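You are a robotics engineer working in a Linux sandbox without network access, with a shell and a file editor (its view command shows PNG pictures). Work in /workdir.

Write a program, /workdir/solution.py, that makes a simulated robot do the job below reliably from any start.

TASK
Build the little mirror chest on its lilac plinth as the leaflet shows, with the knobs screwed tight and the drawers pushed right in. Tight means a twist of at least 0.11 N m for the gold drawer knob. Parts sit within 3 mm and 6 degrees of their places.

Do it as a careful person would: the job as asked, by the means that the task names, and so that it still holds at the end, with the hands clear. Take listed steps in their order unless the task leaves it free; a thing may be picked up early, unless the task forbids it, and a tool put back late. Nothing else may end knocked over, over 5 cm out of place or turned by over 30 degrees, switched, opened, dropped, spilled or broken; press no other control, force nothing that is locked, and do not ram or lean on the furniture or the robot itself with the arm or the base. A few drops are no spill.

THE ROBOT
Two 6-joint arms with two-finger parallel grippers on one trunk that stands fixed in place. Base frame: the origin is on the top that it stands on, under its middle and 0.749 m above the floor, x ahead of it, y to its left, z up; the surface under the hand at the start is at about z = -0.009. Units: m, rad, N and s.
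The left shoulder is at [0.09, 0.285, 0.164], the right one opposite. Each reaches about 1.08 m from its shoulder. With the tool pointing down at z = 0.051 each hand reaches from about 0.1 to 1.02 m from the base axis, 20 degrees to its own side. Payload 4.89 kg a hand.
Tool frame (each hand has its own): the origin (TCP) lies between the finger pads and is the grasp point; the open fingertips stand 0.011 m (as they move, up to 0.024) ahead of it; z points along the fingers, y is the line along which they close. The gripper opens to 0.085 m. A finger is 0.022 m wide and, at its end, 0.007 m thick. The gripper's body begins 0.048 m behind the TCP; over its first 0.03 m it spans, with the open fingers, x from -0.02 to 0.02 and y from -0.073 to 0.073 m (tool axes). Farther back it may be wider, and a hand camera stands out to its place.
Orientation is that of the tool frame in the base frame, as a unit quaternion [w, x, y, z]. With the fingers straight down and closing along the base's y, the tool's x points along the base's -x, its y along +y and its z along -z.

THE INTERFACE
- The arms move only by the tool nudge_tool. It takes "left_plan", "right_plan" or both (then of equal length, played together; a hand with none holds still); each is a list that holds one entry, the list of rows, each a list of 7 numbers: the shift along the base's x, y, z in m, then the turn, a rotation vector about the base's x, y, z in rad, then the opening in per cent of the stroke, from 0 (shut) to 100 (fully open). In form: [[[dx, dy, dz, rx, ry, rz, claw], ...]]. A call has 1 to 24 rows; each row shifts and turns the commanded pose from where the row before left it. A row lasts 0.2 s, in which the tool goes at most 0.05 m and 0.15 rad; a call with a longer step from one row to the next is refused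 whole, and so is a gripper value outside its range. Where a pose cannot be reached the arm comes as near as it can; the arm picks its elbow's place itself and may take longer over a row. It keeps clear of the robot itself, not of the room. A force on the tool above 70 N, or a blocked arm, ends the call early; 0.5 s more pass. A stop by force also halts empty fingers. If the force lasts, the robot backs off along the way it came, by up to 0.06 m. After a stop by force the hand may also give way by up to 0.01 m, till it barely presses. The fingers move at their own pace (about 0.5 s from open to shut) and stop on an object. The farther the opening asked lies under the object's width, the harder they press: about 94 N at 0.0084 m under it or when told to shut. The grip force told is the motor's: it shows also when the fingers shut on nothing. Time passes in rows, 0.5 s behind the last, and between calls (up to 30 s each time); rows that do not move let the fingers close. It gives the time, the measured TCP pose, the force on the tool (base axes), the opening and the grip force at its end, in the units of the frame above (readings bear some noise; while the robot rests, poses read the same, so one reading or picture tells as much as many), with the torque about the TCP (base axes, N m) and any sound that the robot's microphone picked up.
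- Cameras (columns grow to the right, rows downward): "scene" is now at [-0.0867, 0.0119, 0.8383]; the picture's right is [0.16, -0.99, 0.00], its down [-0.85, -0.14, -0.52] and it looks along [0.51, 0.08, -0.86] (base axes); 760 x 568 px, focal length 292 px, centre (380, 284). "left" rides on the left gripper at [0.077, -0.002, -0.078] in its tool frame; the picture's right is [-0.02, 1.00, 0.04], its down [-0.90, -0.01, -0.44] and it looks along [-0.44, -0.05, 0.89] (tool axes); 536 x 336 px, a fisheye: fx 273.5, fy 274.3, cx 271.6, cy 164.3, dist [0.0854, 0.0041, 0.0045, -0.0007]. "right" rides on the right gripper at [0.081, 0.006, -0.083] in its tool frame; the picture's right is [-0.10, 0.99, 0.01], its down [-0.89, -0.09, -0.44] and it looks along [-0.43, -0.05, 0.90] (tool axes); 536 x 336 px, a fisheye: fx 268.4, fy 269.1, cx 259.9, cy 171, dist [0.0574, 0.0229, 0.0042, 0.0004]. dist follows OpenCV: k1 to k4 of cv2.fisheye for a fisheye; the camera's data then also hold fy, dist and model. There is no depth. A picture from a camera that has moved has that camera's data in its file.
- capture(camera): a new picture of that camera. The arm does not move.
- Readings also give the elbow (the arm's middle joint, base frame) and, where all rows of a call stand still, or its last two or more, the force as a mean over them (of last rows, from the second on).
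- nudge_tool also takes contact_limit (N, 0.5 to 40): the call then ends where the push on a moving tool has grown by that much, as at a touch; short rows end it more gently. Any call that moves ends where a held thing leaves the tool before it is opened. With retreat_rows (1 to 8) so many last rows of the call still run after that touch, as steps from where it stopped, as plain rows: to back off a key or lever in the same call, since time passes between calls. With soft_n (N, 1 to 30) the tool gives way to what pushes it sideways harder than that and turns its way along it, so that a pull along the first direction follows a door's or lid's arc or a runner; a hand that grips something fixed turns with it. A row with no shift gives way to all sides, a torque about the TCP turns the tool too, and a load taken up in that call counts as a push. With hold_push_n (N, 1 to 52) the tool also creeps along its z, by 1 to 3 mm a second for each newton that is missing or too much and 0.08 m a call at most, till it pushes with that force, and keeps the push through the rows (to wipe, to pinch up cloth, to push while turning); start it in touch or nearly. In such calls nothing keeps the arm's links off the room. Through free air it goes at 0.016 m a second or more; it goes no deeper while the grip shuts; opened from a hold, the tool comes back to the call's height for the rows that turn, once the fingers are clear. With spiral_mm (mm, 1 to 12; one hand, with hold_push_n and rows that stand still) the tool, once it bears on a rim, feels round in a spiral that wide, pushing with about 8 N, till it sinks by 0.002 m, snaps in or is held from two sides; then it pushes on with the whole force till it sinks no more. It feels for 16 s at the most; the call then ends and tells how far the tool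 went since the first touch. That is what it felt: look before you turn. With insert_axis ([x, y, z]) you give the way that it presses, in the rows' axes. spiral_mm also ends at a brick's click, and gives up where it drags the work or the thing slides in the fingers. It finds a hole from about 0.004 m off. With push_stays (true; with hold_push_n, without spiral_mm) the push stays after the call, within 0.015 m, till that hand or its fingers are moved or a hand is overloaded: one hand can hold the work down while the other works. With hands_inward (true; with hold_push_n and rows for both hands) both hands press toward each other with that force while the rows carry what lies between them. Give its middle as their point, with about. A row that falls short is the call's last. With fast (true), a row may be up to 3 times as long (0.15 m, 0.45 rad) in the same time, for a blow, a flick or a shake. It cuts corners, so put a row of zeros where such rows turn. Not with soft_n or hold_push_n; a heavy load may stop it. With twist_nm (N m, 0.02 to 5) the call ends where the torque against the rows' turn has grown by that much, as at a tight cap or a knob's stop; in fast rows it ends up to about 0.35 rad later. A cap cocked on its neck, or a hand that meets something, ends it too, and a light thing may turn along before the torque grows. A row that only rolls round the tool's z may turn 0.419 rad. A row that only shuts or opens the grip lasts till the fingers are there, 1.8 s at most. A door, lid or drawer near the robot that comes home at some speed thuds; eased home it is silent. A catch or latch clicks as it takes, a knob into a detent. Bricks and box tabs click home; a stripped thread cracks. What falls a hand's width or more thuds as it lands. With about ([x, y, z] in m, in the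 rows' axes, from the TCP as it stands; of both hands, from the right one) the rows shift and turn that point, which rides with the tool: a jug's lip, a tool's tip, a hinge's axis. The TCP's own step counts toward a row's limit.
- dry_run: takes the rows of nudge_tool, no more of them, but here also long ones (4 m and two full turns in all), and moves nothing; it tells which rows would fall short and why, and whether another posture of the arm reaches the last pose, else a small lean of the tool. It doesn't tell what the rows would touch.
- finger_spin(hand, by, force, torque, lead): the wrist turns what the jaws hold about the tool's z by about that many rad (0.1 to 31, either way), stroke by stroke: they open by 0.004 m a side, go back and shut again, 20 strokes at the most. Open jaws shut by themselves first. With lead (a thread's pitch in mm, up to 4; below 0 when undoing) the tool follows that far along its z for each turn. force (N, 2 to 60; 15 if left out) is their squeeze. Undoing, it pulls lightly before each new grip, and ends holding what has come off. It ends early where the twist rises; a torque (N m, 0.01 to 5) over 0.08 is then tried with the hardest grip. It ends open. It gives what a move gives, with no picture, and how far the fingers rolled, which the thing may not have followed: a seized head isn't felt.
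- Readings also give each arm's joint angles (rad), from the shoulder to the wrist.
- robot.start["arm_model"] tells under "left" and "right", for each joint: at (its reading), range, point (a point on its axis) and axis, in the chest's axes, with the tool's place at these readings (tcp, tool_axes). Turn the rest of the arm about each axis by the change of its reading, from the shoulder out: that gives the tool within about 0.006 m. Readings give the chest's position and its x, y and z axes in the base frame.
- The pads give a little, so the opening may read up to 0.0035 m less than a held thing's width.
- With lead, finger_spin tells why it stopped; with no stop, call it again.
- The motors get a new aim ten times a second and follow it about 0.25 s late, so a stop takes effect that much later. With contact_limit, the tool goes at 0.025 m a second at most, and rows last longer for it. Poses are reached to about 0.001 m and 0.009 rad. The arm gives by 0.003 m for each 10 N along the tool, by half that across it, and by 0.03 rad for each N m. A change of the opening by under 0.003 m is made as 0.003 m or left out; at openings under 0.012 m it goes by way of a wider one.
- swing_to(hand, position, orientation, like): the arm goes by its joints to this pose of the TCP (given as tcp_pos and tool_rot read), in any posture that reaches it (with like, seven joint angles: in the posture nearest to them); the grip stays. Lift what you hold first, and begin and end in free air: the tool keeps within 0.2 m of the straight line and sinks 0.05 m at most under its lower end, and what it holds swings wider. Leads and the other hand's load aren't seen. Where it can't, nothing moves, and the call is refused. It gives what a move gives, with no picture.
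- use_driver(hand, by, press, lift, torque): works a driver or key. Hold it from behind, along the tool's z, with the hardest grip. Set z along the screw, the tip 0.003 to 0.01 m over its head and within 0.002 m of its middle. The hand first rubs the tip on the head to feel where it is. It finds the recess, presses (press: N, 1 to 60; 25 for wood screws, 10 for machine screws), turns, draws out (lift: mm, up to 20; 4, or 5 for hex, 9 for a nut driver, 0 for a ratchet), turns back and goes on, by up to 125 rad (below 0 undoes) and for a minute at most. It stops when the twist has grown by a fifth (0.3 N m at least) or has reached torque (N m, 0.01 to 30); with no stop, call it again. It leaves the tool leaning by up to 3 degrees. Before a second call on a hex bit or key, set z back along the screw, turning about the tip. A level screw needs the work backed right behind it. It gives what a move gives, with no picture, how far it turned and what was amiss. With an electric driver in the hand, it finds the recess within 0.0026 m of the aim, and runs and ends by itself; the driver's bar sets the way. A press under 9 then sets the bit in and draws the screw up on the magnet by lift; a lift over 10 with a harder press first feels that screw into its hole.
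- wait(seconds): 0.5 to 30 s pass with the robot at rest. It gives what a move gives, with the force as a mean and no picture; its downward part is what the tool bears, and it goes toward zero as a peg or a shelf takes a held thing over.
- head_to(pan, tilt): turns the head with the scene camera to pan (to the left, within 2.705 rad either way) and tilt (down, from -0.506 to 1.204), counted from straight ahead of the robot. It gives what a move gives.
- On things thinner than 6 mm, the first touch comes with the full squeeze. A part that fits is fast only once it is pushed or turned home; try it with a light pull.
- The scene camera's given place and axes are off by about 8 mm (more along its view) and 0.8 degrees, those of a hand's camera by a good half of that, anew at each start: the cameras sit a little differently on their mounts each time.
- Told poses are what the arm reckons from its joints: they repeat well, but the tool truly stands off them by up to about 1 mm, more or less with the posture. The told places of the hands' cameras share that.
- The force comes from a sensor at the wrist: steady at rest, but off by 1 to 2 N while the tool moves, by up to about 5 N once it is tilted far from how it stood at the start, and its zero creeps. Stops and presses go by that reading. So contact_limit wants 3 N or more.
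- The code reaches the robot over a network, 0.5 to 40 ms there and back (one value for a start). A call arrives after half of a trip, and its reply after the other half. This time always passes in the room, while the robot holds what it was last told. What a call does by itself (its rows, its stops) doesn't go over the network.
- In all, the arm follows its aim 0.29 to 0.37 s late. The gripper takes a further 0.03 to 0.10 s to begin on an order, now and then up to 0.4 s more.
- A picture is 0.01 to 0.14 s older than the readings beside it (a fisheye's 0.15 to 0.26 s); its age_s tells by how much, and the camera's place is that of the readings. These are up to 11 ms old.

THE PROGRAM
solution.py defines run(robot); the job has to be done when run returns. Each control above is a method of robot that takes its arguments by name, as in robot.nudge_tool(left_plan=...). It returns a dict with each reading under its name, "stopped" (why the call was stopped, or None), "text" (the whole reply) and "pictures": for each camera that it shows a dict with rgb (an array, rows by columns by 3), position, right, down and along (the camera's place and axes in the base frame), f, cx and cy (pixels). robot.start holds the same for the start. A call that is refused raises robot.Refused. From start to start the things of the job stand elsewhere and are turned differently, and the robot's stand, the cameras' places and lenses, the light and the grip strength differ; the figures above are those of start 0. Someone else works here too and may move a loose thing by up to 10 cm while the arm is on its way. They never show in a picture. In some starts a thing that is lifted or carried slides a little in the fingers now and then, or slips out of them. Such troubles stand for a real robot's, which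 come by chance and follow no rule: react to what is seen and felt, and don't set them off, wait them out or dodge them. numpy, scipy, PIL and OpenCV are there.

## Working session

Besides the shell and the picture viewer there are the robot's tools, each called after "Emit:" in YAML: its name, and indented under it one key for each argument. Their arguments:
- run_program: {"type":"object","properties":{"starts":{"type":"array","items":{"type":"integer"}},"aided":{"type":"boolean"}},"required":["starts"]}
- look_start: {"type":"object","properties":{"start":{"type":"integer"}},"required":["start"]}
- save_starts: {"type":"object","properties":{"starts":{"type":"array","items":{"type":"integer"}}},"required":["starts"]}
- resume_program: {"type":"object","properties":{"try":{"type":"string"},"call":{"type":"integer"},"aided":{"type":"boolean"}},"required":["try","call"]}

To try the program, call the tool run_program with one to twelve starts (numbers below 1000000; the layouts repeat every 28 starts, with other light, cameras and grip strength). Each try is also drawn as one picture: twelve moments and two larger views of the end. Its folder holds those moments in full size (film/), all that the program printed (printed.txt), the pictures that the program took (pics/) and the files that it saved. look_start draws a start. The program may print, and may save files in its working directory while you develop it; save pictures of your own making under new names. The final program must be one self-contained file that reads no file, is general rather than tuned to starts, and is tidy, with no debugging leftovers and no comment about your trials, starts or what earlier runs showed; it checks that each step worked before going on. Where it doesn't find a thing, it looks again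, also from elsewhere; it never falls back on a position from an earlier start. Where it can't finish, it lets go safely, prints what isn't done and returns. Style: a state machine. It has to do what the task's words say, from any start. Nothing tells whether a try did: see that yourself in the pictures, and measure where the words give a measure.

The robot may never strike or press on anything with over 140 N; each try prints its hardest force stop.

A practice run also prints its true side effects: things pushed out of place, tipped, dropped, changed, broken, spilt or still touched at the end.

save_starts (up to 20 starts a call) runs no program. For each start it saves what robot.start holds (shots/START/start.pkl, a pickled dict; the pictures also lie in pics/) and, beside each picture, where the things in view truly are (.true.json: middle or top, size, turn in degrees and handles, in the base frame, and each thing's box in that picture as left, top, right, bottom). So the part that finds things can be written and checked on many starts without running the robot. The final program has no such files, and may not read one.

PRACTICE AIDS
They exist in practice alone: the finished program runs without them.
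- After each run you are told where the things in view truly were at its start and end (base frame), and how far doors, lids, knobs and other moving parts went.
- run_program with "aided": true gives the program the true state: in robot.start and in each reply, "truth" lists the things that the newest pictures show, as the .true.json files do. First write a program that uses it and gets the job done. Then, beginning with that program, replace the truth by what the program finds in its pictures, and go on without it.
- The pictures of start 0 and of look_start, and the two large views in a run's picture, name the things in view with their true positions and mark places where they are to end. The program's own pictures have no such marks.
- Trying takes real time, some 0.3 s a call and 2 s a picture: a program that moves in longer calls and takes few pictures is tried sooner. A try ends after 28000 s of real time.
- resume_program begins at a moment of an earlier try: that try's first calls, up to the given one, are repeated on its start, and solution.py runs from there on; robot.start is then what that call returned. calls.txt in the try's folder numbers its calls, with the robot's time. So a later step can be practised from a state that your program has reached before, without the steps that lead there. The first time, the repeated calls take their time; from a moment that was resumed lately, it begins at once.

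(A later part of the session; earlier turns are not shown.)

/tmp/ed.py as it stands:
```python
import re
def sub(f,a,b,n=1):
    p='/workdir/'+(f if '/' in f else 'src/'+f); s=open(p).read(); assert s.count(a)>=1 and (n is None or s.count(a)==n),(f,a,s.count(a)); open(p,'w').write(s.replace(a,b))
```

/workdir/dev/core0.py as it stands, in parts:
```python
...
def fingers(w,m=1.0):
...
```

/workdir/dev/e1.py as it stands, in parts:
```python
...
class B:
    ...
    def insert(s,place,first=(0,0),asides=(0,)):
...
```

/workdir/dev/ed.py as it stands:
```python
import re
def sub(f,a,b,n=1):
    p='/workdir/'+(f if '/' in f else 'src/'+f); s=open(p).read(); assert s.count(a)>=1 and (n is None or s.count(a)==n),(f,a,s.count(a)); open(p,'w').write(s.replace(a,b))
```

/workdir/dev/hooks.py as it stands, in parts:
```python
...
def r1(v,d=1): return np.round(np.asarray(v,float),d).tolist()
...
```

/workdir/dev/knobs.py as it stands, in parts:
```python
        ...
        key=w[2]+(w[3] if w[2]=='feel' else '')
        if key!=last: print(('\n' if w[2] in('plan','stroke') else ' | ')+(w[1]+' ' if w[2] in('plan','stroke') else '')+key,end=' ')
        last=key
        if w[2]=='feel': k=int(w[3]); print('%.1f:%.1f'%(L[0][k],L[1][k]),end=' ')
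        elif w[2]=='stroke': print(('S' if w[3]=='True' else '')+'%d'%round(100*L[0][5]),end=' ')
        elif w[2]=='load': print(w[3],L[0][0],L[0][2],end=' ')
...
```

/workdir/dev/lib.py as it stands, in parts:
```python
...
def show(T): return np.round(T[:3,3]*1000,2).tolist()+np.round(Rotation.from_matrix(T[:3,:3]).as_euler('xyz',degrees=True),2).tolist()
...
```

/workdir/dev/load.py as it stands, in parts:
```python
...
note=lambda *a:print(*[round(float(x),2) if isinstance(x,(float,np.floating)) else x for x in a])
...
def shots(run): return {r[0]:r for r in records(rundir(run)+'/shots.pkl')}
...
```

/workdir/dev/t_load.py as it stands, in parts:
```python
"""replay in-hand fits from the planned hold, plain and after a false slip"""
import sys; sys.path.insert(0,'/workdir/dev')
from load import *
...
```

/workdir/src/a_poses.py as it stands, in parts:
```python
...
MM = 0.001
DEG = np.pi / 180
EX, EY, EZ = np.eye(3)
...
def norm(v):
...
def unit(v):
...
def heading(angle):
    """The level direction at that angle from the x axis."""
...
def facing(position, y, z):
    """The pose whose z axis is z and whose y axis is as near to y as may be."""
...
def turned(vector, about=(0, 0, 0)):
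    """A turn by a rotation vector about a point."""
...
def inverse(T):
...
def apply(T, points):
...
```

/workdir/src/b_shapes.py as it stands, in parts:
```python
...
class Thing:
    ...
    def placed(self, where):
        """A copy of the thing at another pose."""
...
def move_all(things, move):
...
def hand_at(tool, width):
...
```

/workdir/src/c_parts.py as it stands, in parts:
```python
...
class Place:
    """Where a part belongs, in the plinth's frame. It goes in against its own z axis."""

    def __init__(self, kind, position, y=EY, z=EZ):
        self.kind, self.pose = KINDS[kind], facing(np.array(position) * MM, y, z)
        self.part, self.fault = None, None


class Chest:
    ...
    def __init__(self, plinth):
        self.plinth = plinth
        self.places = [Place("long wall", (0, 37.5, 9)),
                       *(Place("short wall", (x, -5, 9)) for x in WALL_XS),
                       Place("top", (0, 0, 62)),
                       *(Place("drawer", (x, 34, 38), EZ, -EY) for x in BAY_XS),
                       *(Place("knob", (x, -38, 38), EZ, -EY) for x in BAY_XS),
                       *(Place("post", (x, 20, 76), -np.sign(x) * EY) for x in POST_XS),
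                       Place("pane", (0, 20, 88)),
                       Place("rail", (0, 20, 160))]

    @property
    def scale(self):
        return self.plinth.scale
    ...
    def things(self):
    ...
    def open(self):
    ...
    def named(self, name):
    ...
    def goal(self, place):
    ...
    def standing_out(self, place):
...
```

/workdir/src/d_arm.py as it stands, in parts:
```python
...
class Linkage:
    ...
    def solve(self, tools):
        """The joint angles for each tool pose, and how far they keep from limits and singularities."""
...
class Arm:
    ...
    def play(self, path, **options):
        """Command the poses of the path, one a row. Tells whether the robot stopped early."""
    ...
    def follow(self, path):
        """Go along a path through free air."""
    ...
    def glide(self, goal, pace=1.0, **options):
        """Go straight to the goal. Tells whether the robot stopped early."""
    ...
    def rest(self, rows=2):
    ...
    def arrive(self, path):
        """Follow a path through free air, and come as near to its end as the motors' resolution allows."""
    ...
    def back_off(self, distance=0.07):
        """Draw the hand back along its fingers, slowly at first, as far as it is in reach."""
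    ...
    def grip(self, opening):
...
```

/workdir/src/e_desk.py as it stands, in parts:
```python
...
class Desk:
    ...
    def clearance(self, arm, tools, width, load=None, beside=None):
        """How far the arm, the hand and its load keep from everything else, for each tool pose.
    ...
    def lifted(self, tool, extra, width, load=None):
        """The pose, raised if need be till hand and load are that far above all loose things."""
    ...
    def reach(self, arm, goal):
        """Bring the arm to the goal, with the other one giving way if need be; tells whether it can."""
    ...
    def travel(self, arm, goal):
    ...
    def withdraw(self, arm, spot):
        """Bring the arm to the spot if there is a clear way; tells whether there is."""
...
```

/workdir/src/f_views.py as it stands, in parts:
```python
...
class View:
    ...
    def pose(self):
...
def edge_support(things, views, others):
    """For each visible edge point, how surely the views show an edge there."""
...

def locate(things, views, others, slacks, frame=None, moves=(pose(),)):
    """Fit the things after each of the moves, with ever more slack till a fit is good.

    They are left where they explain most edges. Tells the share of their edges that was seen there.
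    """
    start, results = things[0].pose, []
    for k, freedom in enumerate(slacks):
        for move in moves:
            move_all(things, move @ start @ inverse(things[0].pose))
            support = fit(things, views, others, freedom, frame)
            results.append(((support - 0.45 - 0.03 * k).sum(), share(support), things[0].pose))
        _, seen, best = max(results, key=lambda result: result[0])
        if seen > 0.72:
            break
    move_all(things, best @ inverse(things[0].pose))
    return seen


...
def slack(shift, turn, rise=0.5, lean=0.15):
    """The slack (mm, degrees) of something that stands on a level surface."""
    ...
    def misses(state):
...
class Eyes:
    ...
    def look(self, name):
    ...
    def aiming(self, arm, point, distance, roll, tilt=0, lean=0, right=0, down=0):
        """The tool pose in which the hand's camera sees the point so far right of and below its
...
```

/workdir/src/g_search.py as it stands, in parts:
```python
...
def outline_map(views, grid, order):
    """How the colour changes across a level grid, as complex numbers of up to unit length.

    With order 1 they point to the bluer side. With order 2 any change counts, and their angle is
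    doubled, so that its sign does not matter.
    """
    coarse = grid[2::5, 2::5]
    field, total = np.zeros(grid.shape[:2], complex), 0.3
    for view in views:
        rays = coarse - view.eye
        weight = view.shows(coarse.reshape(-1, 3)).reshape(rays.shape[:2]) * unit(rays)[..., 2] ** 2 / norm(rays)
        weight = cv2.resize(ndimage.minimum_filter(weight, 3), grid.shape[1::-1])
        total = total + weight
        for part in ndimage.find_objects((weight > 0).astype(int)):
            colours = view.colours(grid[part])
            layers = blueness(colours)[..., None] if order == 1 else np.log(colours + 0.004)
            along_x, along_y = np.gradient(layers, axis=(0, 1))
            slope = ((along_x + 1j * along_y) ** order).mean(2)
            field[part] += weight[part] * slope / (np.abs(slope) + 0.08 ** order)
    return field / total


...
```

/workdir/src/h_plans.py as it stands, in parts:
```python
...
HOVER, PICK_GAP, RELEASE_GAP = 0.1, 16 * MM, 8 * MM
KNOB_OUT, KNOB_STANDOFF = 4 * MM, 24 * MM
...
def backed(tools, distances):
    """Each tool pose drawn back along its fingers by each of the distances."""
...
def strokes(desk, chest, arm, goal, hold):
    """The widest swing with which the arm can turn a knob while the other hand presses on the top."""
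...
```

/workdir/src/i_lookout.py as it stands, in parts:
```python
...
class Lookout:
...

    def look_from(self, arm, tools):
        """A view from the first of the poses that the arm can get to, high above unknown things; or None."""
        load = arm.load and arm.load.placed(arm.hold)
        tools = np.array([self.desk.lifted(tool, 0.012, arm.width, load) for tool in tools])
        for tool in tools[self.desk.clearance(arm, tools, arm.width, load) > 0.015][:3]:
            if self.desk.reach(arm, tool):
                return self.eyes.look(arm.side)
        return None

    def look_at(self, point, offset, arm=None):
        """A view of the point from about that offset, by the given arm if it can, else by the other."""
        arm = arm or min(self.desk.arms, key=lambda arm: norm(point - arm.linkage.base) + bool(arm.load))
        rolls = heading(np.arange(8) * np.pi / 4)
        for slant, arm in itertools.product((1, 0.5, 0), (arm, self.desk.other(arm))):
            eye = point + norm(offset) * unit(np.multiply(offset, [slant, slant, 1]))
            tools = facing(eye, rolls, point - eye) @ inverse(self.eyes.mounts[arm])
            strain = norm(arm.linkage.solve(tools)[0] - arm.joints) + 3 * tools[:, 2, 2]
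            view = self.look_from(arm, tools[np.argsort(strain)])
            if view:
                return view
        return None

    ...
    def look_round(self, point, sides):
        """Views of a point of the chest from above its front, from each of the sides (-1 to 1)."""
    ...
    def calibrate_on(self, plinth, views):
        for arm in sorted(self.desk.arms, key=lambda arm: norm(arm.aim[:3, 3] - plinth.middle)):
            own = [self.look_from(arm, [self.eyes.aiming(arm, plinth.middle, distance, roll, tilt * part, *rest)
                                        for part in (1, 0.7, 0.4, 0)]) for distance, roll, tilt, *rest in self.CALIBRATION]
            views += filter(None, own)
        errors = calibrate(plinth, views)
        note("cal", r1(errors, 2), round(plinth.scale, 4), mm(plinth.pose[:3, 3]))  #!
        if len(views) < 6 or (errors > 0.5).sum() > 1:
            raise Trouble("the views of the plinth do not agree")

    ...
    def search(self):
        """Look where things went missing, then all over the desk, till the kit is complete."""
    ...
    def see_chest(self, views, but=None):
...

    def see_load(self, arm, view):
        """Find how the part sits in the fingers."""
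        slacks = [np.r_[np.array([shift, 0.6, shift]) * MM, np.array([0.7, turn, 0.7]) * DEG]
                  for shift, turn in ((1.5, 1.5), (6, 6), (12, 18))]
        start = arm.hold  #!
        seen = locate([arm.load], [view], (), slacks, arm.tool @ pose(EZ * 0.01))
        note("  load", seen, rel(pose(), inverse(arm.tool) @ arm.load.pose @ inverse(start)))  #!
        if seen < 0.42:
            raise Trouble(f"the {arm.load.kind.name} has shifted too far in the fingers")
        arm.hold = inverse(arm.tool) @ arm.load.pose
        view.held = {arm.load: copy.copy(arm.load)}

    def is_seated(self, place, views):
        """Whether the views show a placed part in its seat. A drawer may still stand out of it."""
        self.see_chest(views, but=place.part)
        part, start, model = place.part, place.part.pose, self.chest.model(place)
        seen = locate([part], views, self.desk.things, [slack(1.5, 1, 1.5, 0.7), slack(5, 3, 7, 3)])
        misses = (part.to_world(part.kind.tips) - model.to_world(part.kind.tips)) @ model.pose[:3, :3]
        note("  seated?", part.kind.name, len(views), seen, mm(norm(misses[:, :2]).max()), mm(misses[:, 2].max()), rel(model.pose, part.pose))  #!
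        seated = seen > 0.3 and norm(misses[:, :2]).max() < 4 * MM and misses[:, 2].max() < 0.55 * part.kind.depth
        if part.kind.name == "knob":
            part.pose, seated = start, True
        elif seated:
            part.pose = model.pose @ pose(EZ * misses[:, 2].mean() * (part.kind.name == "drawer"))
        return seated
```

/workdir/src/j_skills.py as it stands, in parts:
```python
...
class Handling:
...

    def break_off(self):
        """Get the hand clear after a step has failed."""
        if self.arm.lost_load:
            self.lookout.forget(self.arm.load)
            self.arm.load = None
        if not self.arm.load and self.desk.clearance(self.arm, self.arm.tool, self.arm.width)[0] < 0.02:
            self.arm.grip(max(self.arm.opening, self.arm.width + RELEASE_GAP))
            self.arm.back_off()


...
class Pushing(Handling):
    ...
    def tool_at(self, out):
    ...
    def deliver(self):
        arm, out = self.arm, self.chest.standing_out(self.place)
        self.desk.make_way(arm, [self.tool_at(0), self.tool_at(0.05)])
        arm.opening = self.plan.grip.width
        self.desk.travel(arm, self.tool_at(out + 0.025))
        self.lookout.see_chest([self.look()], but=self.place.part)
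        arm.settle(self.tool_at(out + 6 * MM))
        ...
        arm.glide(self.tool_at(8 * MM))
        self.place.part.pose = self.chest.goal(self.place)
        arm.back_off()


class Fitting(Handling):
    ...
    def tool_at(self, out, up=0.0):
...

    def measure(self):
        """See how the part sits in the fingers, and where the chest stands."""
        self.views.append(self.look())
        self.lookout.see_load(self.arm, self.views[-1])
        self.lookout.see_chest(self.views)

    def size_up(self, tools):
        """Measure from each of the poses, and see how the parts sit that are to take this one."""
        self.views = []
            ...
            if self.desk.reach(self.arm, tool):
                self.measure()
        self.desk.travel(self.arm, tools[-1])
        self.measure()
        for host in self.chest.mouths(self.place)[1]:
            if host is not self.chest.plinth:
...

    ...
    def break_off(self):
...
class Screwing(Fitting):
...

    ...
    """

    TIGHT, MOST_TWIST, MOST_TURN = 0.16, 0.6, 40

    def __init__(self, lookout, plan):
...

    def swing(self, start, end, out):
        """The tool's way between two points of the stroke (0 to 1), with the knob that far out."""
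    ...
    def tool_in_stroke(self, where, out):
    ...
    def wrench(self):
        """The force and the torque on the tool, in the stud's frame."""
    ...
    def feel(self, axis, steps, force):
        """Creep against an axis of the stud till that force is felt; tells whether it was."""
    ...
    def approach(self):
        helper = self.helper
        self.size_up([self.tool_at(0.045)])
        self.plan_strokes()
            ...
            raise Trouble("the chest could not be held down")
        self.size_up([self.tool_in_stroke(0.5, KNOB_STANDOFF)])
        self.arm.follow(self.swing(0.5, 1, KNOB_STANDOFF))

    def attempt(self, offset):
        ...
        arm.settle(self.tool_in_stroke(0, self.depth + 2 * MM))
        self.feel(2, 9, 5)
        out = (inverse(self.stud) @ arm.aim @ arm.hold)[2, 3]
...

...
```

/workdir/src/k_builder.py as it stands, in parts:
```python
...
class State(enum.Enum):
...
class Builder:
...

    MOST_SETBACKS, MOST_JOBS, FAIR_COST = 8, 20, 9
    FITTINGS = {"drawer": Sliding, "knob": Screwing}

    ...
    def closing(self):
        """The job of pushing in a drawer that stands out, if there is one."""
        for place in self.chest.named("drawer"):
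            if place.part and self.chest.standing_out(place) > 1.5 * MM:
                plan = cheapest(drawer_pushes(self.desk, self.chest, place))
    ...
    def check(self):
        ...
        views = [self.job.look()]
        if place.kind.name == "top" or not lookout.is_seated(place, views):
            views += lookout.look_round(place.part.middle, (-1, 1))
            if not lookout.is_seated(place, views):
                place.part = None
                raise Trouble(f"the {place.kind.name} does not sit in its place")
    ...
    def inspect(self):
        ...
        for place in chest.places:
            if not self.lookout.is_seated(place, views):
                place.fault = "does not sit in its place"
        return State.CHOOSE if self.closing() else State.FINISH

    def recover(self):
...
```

```bash
cd /workdir && cat > /tmp/a.py <<'E'
import sys; sys.path.insert(0,'/workdir/dev')
from ed import sub
sub('f_views.py','''def locate(things, views, others, slacks, frame=None, moves=(pose(),)):
    """Fit the things after each of the moves, with ever more slack till a fit is good.''','''def locate(things, views, others, slacks, frame=None, moves=(pose(),), enough=0.74):
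    """Fit the things after each of the moves, with ever more slack till enough of their edges are seen.''')
sub('f_views.py','''        if seen > 0.72:''','''        if seen > enough:''')
sub('i_lookout.py','''    def see_load(self, arm, view):
        """Find how the part sits in the fingers."""
''','''    def look_across(self, arm):
        """The other hand's view of the arm's load, along the line on which the fingers close.

        The arms reckon a little differently, so the view is shifted to agree about the chest.
        """
        other, chest, point = self.desk.other(arm), self.chest, arm.load.pose[:3, 3]
        across = unit(arm.tool[:3, 1] * [1, 1, 0])
        offsets = [0.24 * unit(turned(turn * DEG * EZ)[:3, :3] @ across * side + rise * EZ)
                   for turn, rise in ((0, 0.8), (30, 0.8), (-30, 0.8), (40, 1.3), (-40, 1.3)) for side in (1, -1)]
        for tool in (tool for offset in offsets for tool in self.viewpoints(other, point, offset, arm.hand)[:1]):
            if self.desk.withdraw(other, tool):
                view, start = self.eyes.look(other.side), chest.plinth.pose
                self.see_chest([view])
                back = start @ inverse(chest.plinth.pose)
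                move_all(chest.things, back)
                view.told = back @ view.told
                return [view]
        return []

    def see_load(self, arm, views):
        """Find how the part sits in the fingers."""
        arm.load.pose = arm.tool @ arm.hold
''')
sub('i_lookout.py','''        seen = locate([arm.load], [view], (), slacks, arm.tool @ pose(EZ * 0.01))
        note("  load", seen, ''','''        seen = locate([arm.load], views, self.chest.things, slacks, arm.tool @ pose(EZ * 0.01), enough=0.9)
        note("  load", seen, len(views), ''')
sub('i_lookout.py','''        view.held = {arm.load: copy.copy(arm.load)}
''','''        for view in views:
            view.held = {arm.load: copy.copy(arm.load)}
''')
sub('i_lookout.py','''    def look_from(self, arm, tools):
        """A view from the first of the poses that the arm can get to, high above unknown things; or None."""
        load = arm.load and arm.load.placed(arm.hold)
        tools = np.array([self.desk.lifted(tool, 0.012, arm.width, load) for tool in tools])
        for tool in tools[self.desk.clearance(arm, tools, arm.width, load) > 0.015][:3]:
            if self.desk.reach(arm, tool):
''','''    def safe(self, arm, tools, beside=None):
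        """Those of the poses that are clear, once they are raised above unknown things."""
        load = arm.load and arm.load.placed(arm.hold)
        tools = np.array([self.desk.lifted(tool, 0.012, arm.width, load) for tool in tools])
        return tools[self.desk.clearance(arm, tools, arm.width, load, beside) > 0.015]

    def viewpoints(self, arm, point, offset, beside=None):
        """The safe poses in which the hand's camera looks at the point from that offset, easiest first."""
        tools = facing(point + offset, heading(np.arange(8) * np.pi / 4), -offset) @ inverse(self.eyes.mounts[arm])
        strain = norm(arm.linkage.solve(tools)[0] - arm.joints) + 3 * tools[:, 2, 2]
        return self.safe(arm, tools[np.argsort(strain)], beside)

    def look_from(self, arm, tools):
        """A view from the first of the poses that the arm can get to, or None."""
        for tool in tools[:3]:
            if self.desk.reach(arm, tool):
''')
sub('i_lookout.py','''        rolls = heading(np.arange(8) * np.pi / 4)
        for slant, arm in itertools.product((1, 0.5, 0), (arm, self.desk.other(arm))):
            eye = point + norm(offset) * unit(np.multiply(offset, [slant, slant, 1]))
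            tools = facing(eye, rolls, point - eye) @ inverse(self.eyes.mounts[arm])
            strain = norm(arm.linkage.solve(tools)[0] - arm.joints) + 3 * tools[:, 2, 2]
            view = self.look_from(arm, tools[np.argsort(strain)])
''','''        for slant, arm in itertools.product((1, 0.5, 0), (arm, self.desk.other(arm))):
            view = self.look_from(arm, self.viewpoints(arm, point, norm(offset) * unit(offset * [slant, slant, 1])))
''')
sub('i_lookout.py','''            own = [self.look_from(arm, [self.eyes.aiming(arm, plinth.middle, distance, roll, tilt * part, *rest)
                                        for part in (1, 0.7, 0.4, 0)]) for distance, roll, tilt, *rest in self.CALIBRATION]
            views += filter(None, own)
''','''            for distance, roll, tilt, *rest in self.CALIBRATION:
                tools = [self.eyes.aiming(arm, plinth.middle, distance, roll, tilt * part, *rest)
                         for part in (1, 0.7, 0.4, 0)]
                views += filter(None, [self.look_from(arm, self.safe(arm, tools))])
''')
E
python3 /tmp/a.py; python3 dev/t_load.py '024_*' '023_*'
```

```text
long wall  n=6 score min 0.84 med 0.90 mean [-0.2, -0.0, -0.2, 0.3] sd [0.8, 0.1, 0.2, 0.6] | slip rms [5.4, 0.1, 2.9, 4.1] 0.72
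short wall n=25 score min 0.78 med 0.89 mean [-0.0, 0.1, -0.1, 0.1] sd [0.4, 0.2, 0.2, 0.2] | slip rms [2.6, 0.3, 2.6, 3.0] 0.73
top        n=17 score min 0.85 med 0.92 mean [-0.2, -0.0, -0.3, 0.1] sd [0.4, 0.2, 0.4, 0.2] | slip rms [0.5, 0.2, 0.8, 0.2] 0.85
drawer     n=9 score min 0.76 med 0.82 mean [0.2, -0.0, 0.1, 0.2] sd [0.8, 0.2, 0.3, 1.0] | slip rms [1.6, 0.2, 1.4, 1.9] 0.76
knob       n=9 score min 0.73 med 0.84 mean [0.1, -0.1, -0.0, 0.2] sd [1.4, 0.2, 0.8, 3.1] | slip rms [1.8, 0.2, 2.0, 5.5] 0.75
post       n=6 score min 0.82 med 0.85 mean [-0.6, -0.1, 0.3, 0.1] sd [0.8, 0.3, 0.6, 0.3] | slip rms [1.9, 0.3, 1.9, 1.0] 0.79
pane       n=4 score min 0.78 med 0.81 mean [-1.0, 0.0, -0.3, -0.8] sd [1.9, 0.2, 0.5, 1.3] | slip rms [6.1, 0.3, 3.7, 4.8] 0.55
rail       n=3 score min 0.87 med 0.90 mean [0.1, 0.1, 0.0, 0.1] sd [0.2, 0.2, 0.1, 0.1] | slip rms [0.7, 0.2, 2.2, 0.5] 0.84
```

```bash
cd /workdir && for s in 13 4; do grep "seated? \(knob\|drawer\) 3" runs/024_start$s/log.txt | tail -6 | cut -c7-; done; grep -h "grip_force\|  grip " runs/024_start13/log.txt | head -2; python3 - <<'E'
import sys; sys.path.insert(0,'/workdir/dev')
from load import *
for r in ('024_start13','024_start23','024_start4'):
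    S=shots(r); print(r,sorted({round(max(x[2]['left_grip_force'],x[2]['right_grip_force'])) for x in S.values()}))
E
```

```text
#1318   seated? drawer 3 0.82 0.1 -0.1 [-0.1, 0.0, -0.1, 0.0, -0.1, -0.0]
#1318   seated? drawer 3 0.92 0.1 1.5 [0.1, -0.0, 1.5, -0.0, -0.1, -0.0]
#1318   seated? drawer 3 0.97 0.2 0.0 [-0.2, -0.0, -0.1, -0.0, -0.2, -0.0]
#1318   seated? knob 3 0.73 0.1 0.2 [0.0, -0.1, 0.2, 0.0, 0.0, 0.0]
#1318   seated? knob 3 0.84 0.3 1.6 [-0.3, -0.1, 1.6, 0.1, -0.1, -0.0]
#1318   seated? knob 3 0.8 0.6 0.3 [-0.6, -0.0, 0.3, 0.1, -0.1, -0.0]
#1069   seated? drawer 3 0.87 0.2 0.4 [-0.2, -0.0, 0.4, 0.0, -0.1, -0.0]
#1069   seated? drawer 3 0.92 0.1 0.8 [0.1, -0.0, 0.6, -0.0, -0.4, 0.0]
#1069   seated? drawer 3 0.96 0.1 0.3 [0.1, 0.0, 0.2, 0.0, -0.4, -0.0]
#1069   seated? knob 3 0.79 0.1 0.7 [0.0, -0.1, 0.7, 0.0, -0.0, -0.0]
#1069   seated? knob 3 0.69 0.5 0.8 [-0.5, -0.2, 0.8, 0.1, -0.1, 0.0]
#1069   seated? knob 3 0.75 0.4 0.7 [-0.4, 0.0, 0.7, 0.1, 0.1, 0.0]
  139 #91   grip 6.4 6.6 [-0.6, 0.8, 0.1]
  181 #119   grip 6.4 6.6 [0.0, 0.1, 0.6]
024_start13 [0, 55, 56, 65, 66, 67, 68, 69, 70]
024_start23 [0, 30, 31, 34, 35, 36, 37, 38]
024_start4 [0, 26, 27, 30, 32, 33]
```

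```bash
cd /workdir && cat > /tmp/a.py <<'E'
import sys; sys.path.insert(0,'/workdir/dev')
from ed import sub
sub('i_lookout.py','''    def look_across(self, arm):
        """The other hand's view of the arm's load, along the line on which the fingers close.
''','''    def look_across(self, arm, point):
        """The other hand's view of the arm's load near that point, along the line on which the fingers close.
''')
sub('i_lookout.py','''        other, chest, point = self.desk.other(arm), self.chest, arm.load.pose[:3, 3]
        across = unit(arm.tool[:3, 1] * [1, 1, 0])
''','''        other, chest, across = self.desk.other(arm), self.chest, unit(arm.tool[:3, 1] * [1, 1, 0])
        across = across * np.copysign(1, across @ (other.linkage.base - point))
''')
sub('i_lookout.py','''slacks, arm.tool @ pose(EZ * 0.01), enough=0.9)''','''slacks, arm.tool @ pose(EZ * 0.01),
                      enough=0.9 if len(views) > 1 else 0.7)''')
sub('i_lookout.py','''        """Whether the views show a placed part in its seat. A drawer may still stand out of it."""
        self.see_chest(views, but=place.part)
        part, start, model = place.part, place.part.pose, self.chest.model(place)
        seen = locate([part], views, self.desk.things, [slack(1.5, 1, 1.5, 0.7), slack(5, 3, 7, 3)])
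''','''        """Whether a placed part is in its seat (a drawer may stand out of it); None if the views don't show it."""
        self.see_chest(views, but=place.part)
        part, model = place.part, self.chest.model(place)
        if len(edge_support([part], views, self.desk.things)) < 20:
            return None
        if place.host:
            part.pose = model.pose @ pose(EZ * self.chest.standing_out(place.host))
        seen = locate([part], views, self.desk.things, [slack(1.5, 1, 1.5, 0.7), slack(5, 3, 7, 3)])
''')
sub('i_lookout.py','''        seated = seen > 0.3 and norm(misses[:, :2]).max() < 4 * MM and misses[:, 2].max() < 0.55 * part.kind.depth
        if part.kind.name == "knob":
            part.pose, seated = start, True
        elif seated:
''','''        deep = bool(place.host) or misses[:, 2].max() < (0.04 if part.kind.name == "drawer" else 2.4 * MM)
        seated = bool(seen > 0.3 and norm(misses[:, :2]).max() < 4 * MM and deep)
        if seated:
''')
sub('c_parts.py','''        self.part, self.fault = None, None
''','''        self.part, self.host, self.fault, self.pushes = None, None, None, 0
''')
sub('c_parts.py','''    """Where a part belongs, in the plinth's frame. It goes in against its own z axis."""''','''    """Where a part belongs, in the plinth's frame. It goes in against its own z axis.

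    A knob's place has that of its drawer as its host.
    """''')
sub('c_parts.py','''                       Place("rail", (0, 20, 160))]
''','''                       Place("rail", (0, 20, 160))]
        for knob, drawer in zip(self.named("knob"), self.named("drawer")):
            knob.host = drawer
''')
sub('k_builder.py','''            if place.part and self.chest.standing_out(place) > 1.5 * MM:''','''            if place.part and self.chest.standing_out(place) > 1.2 * MM and place.pushes < self.MOST_PUSHES:''')
sub('k_builder.py','''MOST_SETBACKS, MOST_JOBS, FAIR_COST = 8, 20, 9''','''MOST_SETBACKS, MOST_JOBS, MOST_PUSHES, FAIR_COST = 8, 20, 5, 9''')
sub('k_builder.py','''        if place.kind.name == "top" or not lookout.is_seated(place, views):
            views += lookout.look_round(place.part.middle, (-1, 1))
            if not lookout.is_seated(place, views):
''','''        if place.kind.name in ("top", "knob") or not lookout.is_seated(place, views):
            views += lookout.look_round(place.part.middle, (-1, 1))
            if place.host:
                lookout.is_seated(place.host, views)
            if lookout.is_seated(place, views) is False:
''')
sub('k_builder.py','''            if not self.lookout.is_seated(place, views):
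                place.fault = "does not sit in its place"
        return State.CHOOSE if self.closing() else State.FINISH
''','''            if self.lookout.is_seated(place, views) is False:
                place.fault = "does not sit in its place"
        if self.closing():
            return State.CHOOSE
        for place in chest.named("drawer"):
            if chest.standing_out(place) > 2.5 * MM:
                place.fault = "is not pushed right in"
        return State.FINISH
''')
sub('j_skills.py','''        self.place.part.pose = self.chest.goal(self.place)
        arm.back_off()''','''        self.place.part.pose = self.chest.goal(self.place)
        self.place.pushes += 1
        arm.back_off()''')
sub('j_skills.py','''    def measure(self):
        """See how the part sits in the fingers, and where the chest stands."""
        self.views.append(self.look())
        self.lookout.see_load(self.arm, self.views[-1])
        self.lookout.see_chest(self.views)
''','''    def measure(self, across=True):
        """See where the chest stands, and how the part sits in the fingers, if asked also from the side."""
        lookout, view = self.lookout, self.look()
        self.views.append(view)
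        lookout.see_chest(self.views)
        side = lookout.look_across(self.arm, apply(self.goal, EZ * (self.depth + 0.02))) if across else []
        lookout.see_load(self.arm, [view, *side])
''')
sub('j_skills.py','''    def size_up(self, tools):''','''    def size_up(self, tools, across=True):''')
sub('j_skills.py','''                self.measure()
        self.desk.travel(self.arm, tools[-1])
        self.measure()
''','''                self.measure(across=False)
        self.desk.travel(self.arm, tools[-1])
        self.measure(across)
''')
sub('j_skills.py','''self.size_up([self.tool_at(0.045)])''','''self.size_up([self.tool_at(0.045)], across=False)''')
sub('j_skills.py','''self.size_up([self.tool_in_stroke(0.5, KNOB_STANDOFF)])''','''self.size_up([self.tool_in_stroke(0.5, KNOB_STANDOFF)], across=False)''')
sub('j_skills.py','''    TIGHT, MOST_TWIST, MOST_TURN = 0.16, 0.6, 40
''','''    SNUG, TIGHT, FIRM, MOST_TWIST = 0.11, 0.22, 0.35, 0.6
    LONG_THREAD, MOST_TURN = 48, 70
''')
a=open('/workdir/src/j_skills.py').read(); i=a.index('        self.feel(2, 9, 5)'); j=a.index('    def break_off(self):\n        super().break_off()\n        if self.helper.busy')
a=a[:i]+'''        self.feel(2, 12, 5)
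        out = (inverse(self.stud) @ arm.aim @ arm.hold)[2, 3]
        touch = (inverse(self.stud) @ self.part.pose)[2, 3] + 0.5 * MM
        arm.follow(self.swing(0, 1, out))
        self.stud = self.stud @ pose(EZ * (touch - KNOB_OUT))
        arm.glide(self.tool_in_stroke(1, self.depth + 3 * MM), 0.1)
        caught = self.feel(1, 4, 2.5)
        arm.glide(self.tool_in_stroke(1, self.depth + 3 * MM))
        return caught

    @property
    def progress(self):
        """Where in the stroke the tool stands."""
        x, y = (inverse(self.stud) @ self.arm.aim @ self.arm.hold)[:2, 0]
        return (np.arctan2(-y, x) - self.strokes.first) / self.strokes.swing

    def regrip(self, opening):
        self.arm.arrive(self.swing(self.progress, 0, KNOB_OUT))
        self.arm.grip(opening)

    def release(self):
        """Open the fingers; tells the twist that the knob bore till then."""
        loaded = self.wrench()
        self.arm.grip(self.arm.span + RELEASE_GAP)
        note("   stroke", r1(self.progress, 2), r1(loaded - self.wrench(), 2))  #!
        return (loaded - self.wrench())[5]

    def stroke(self):
        """Turn the knob on with a light grip, which slips before the thread can suffer."""
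        self.regrip(self.arm.span - 3.5 * MM)
        path = [*self.swing(0, 1, KNOB_OUT)[1:], *self.swing(1, 1, KNOB_OUT)]
        stopped = self.arm.play(path, twist_nm=self.MOST_TWIST)
        return max(self.release(), self.SNUG * stopped)

    def tighten(self):
        """Turn the knob on with a full grip, in small steps, till it resists firmly."""
        self.regrip(0)
        self.arm.rest()
        idle = self.wrench()
        for angle in np.arange(2, 24, 2) * DEG:
            self.arm.play([self.tool_in_stroke(angle / self.strokes.swing, KNOB_OUT)] * 3)
            note("   tighten", r1(self.wrench() - idle, 2))  #!
            if (self.wrench() - idle)[5] > self.FIRM:
                break
        return self.release()

    def finish(self):
        arm, place = self.arm, self.place
        arm.glide(self.tool_in_stroke(1, KNOB_OUT), 0.1)
        place.part, place.fault, arm.load, self.part.pose = self.part, "is not tight", None, self.goal
        arm.grip(arm.span + RELEASE_GAP)
        for turn in np.arange(0, self.MOST_TURN, self.strokes.swing):
            if (self.stroke() >= self.SNUG or turn > self.LONG_THREAD) and self.tighten() > self.TIGHT:
                place.fault = None
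                break
        self.break_off()

'''+a[j:]
open('/workdir/src/j_skills.py','w').write(a)
sub('dev/knobs.py',"""print(('S' if w[3]=='True' else '')+'%d'%round(100*L[0][5]),end=' ')""","""print(('S' if float(w[3])<.9 else '')+'%d'%round(100*L[0][5]),end=' ')
        elif w[2]=='tighten': print('%d'%round(100*L[0][5]),end=' ')""")
sub('dev/knobs.py',"""('\\n' if w[2] in('plan','stroke') else ' | ')+(w[1]+' ' if w[2] in('plan','stroke') else '')""","""('\\n'+w[1]+' ' if w[2]=='plan' else '| ')""")
E
python3 /tmp/a.py; dev/fakes.sh 22 12 3 13; for s in 22 12 3 13; do grep " plan \| load " runs/fake$s/log.txt | awk '$3=="plan"{printf " %s:",$5} $3=="load"{printf "%s",$5}'; echo; done
```

```text
start 22 t 1035 calls 651 pics 150 cpu 61 | drawer rail DRAG drawer knob knob knob  | 1 The chest is built.;
start 12 t 930 calls 594 pics 142 cpu 82 | DRAG drawer drawer  | 1 The chest is built.;
start 3 t 921 calls 583 pics 142 cpu 83 | drawer DRAG  | 1 The chest is built.;
start 13 t 872 calls 565 pics 140 cpu 41 | drawer  | 1 The chest is built.;
 drawer: rail: long:22 long: short:22 short:22 short:22 short:22 top:122 drawer:22 drawer: drawer:22 drawer: drawer: drawer:22 drawer: knob: knob: knob: knob:11 knob:11 knob:11 post:22 post:22 pane:22 rail:22
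 long:22 long: short:22 short:22 short:22 short:21 top:122 drawer:22 drawer: drawer: drawer:22 drawer: drawer: drawer:22 drawer: knob:11 knob:11 knob:11 post:22 post:22 pane:22 rail:22
 drawer: long:22 long: short:22 short:22 short:22 short:22 top:1122 drawer:22 drawer: drawer:22 drawer: drawer:22 drawer: knob:11 knob:11 knob:11 post:22 post:22 pane:22 rail:22
 long:22 short:22 short:22 short:22 short:22 top:1122 drawer:22 drawer: drawer:22 drawer: drawer: drawer:22 drawer: knob:11 knob:11 knob:11 post:22 post:22 pane:22 rail:22
```

```bash
cd /workdir && cat > /tmp/a.py <<'E'
import sys; sys.path.insert(0,'/workdir/dev')
from ed import sub
sub('i_lookout.py','''    def safe(self, arm, tools, beside=None):
        """Those of the poses that are clear, once they are raised above unknown things."""
''','''    def safe(self, arm, tools, hands=(None,)):
        """Those of the poses that are clear, also of these other hands, once raised above unknown things."""
''')
sub('i_lookout.py','''        return tools[self.desk.clearance(arm, tools, arm.width, load, beside) > 0.015]
''','''        for hand in hands:
            tools = tools[self.desk.clearance(arm, tools, arm.width, load, hand) > 0.015]
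        return tools
''')
sub('i_lookout.py','''point, offset, beside=None):''','''point, offset, hands=(None,)):''')
sub('i_lookout.py','''tools[np.argsort(strain)], beside)''','''tools[np.argsort(strain)], hands)''')
sub('i_lookout.py','''    def look_across(self, arm, point):
        """The other hand's view of the arm's load near that point, along the line on which the fingers close.

''','''    def look_across(self, arm, point, way):
        """The other hand's view of the arm's load near that point, along the line on which the fingers close.

        That hand keeps clear of the way (poses) that the arm is to go.
''')
sub('i_lookout.py','''        for tool in (tool for offset in offsets for tool in self.viewpoints(other, point, offset, arm.hand)[:1]):''','''        hands = [hand_at(tool, arm.width + RELEASE_GAP) for tool in (arm.tool, *way)]
        for tool in (tool for offset in offsets for tool in self.viewpoints(other, point, offset, hands)[:1]):''')
sub('i_lookout.py','''offsets = [0.24 * unit(''','''offsets = [0.26 * unit(''')
sub('j_skills.py','''        side = lookout.look_across(self.arm, apply(self.goal, EZ * (self.depth + 0.02))) if across else []
''','''        way = [self.tool_at(self.depth), *backed(self.tool_at(self.part.kind.short), (0, 0.07))[0]]
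        side = lookout.look_across(self.arm, apply(self.goal, EZ * (self.depth + 0.02)), way) if across else []
''')
E
python3 /tmp/a.py; dev/fakes.sh 22 12; for s in 22 12; do grep " plan \| load " runs/fake$s/log.txt | awk '$3=="plan"{printf " %s:",$5} $3=="load"{printf "%s",$5}'; echo; done
```

```text
start 22 t 1030 calls 649 pics 150 cpu 62 | drawer rail DRAG drawer knob knob knob  | 1 The chest is built.;
start 12 t 915 calls 589 pics 143 cpu 80 | DRAG drawer drawer  | 1 The chest is built.;
 drawer: rail: long:22 long: short:22 short:22 short:22 short:22 top:122 drawer:22 drawer: drawer:22 drawer: drawer: drawer:22 drawer: knob: knob: knob: knob:11 knob:11 knob:11 post:22 post:22 pane:22 rail:22
 long:22 long: short:22 short:22 short:22 short:22 top:122 drawer:22 drawer: drawer: drawer:22 drawer: drawer: drawer:22 drawer: knob:11 knob:11 knob:11 post:22 post:22 pane:22 rail:22
```

```bash
cd /workdir && cat > dev/sum.py <<'E'
"""compact summary of runs: python3 dev/sum.py '025_*'"""
import sys,re,ast,glob
for run in sys.argv[1:]:
  for d in sorted(glob.glob(f'/workdir/runs/{run}')):
    out=[]; ev=[]; cur=''
    for l in open(d+'/log.txt'):
        w=l.split(); L=[ast.literal_eval(x) for x in re.findall(r'\[[-0-9., e]*\]',l)] if w[2] in('load','part','chest','seated?') else []
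        if w[2]=='plan': cur=w[4]; out.append({'Handling':'~','Dragging':'DRAG','Pushing':'push'}.get(w[3],'')+(w[4][:2] if w[3] not in('Dragging','Pushing') else ''))
        elif w[2]=='lined': out[-1]+='.'
        elif w[2]=='spiral': out[-1]+='@'
        elif w[2]=='TROUBLE': ev.append(w[1]+' !'+' '.join(w[3:])[:70]); out and out.__setitem__(-1,out[-1]+'!')
        elif w[2]=='load' and (max(map(abs,L[0][:3]))>2 or max(map(abs,L[0][3:]))>2 or float(w[3])<.6): ev.append(f'{w[1]} load {cur} {w[3]}/{w[4]} {L[0][0]},{L[0][2]},{L[0][4]}d')
        elif w[2]=='part' and (max(map(abs,L[0][:3]))>4 or max(map(abs,L[0][3:]))>6 and cur!='knob'): ev.append(f'{w[1]} part {cur} {L[0][:2]},{L[0][5]}d')
        elif w[2]=='chest' and L and len(L[0])>5 and max(map(abs,L[0][:3]))>5: ev.append(f'{w[1]} chest {L[0][:2]},{L[0][5]}d')
        elif w[2] in('forget',) or 'anew' in l: ev.append(' '.join(w[1:])[:50])
        elif w[2]=='said:' and re.search('heard|leant|struck|left the tool|blocked|above 70|slid',l): ev.append(w[1]+' '+' '.join(w[3:])[:80])
    print(d.split('_')[-1],w[0]+'s',' '.join(out)); 
    for e in ev[:int(__import__('os').environ.get('N',8))]: print('    ',e)
E
python3 dev/sum.py '024_*'
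```

```text
start13 2216s lo. sh. sh. sh. sh.@ DRAG to. dr. push push dr. push ~dr dr. push kn kn kn po. po. pa.......!.......! pa.... ra. push push
     #219 chest [-1.4, -11.5],-0.2d
     #325 chest [0.1, 5.5],-2.4d
     #613 load knob 0.76/[1.5, 1.5,1.2,-6.1d
     #816 load knob 0.7/[0.3, 0.3,1.7,-3.6d
     #823 load knob 0.62/[-0.4, -0.4,1.6,-3.5d
     #1041 load pane 0.8/[-0.5, -0.5,-1.1,-2.7d
     #1106 load pane 0.59/[-0.1, -0.1,-0.0,0.1d
     #1113 !the pane does not go into its place
start23 1925s lo. DRAG sh. sh. sh. sh. to. dr. push dr. push ~dr dr. push kn kn kn po.@ po. pa. ra. push push
     #411 load knob 0.74/[-2.4, -2.4,2.3,0.2d
start4 1865s lo.@ DRAG sh!! sh.@ sh.@ sh. sh. to. dr. push dr. push ~kn dr. push kn kn kn po. po. pa!. ra.
     #140 load short 0.22/[-0.5, -0.5,-0.2,0.1d
     #140 !the short wall has shifted too far in the fingers
     #144 load short 0.19/[-0.4, -0.4,-0.2,0.2d
     #144 !the short wall has shifted too far in the fingers
     #172 load short 0.66/[-0.1, -0.1,1.4,3.5d
     #185 chest [0.3, 7.6],-0.9d
     #203 load short 0.66/[-1.7, -1.7,-0.5,-5.1d
     #217 chest [0.3, 7.0],2.8d
```

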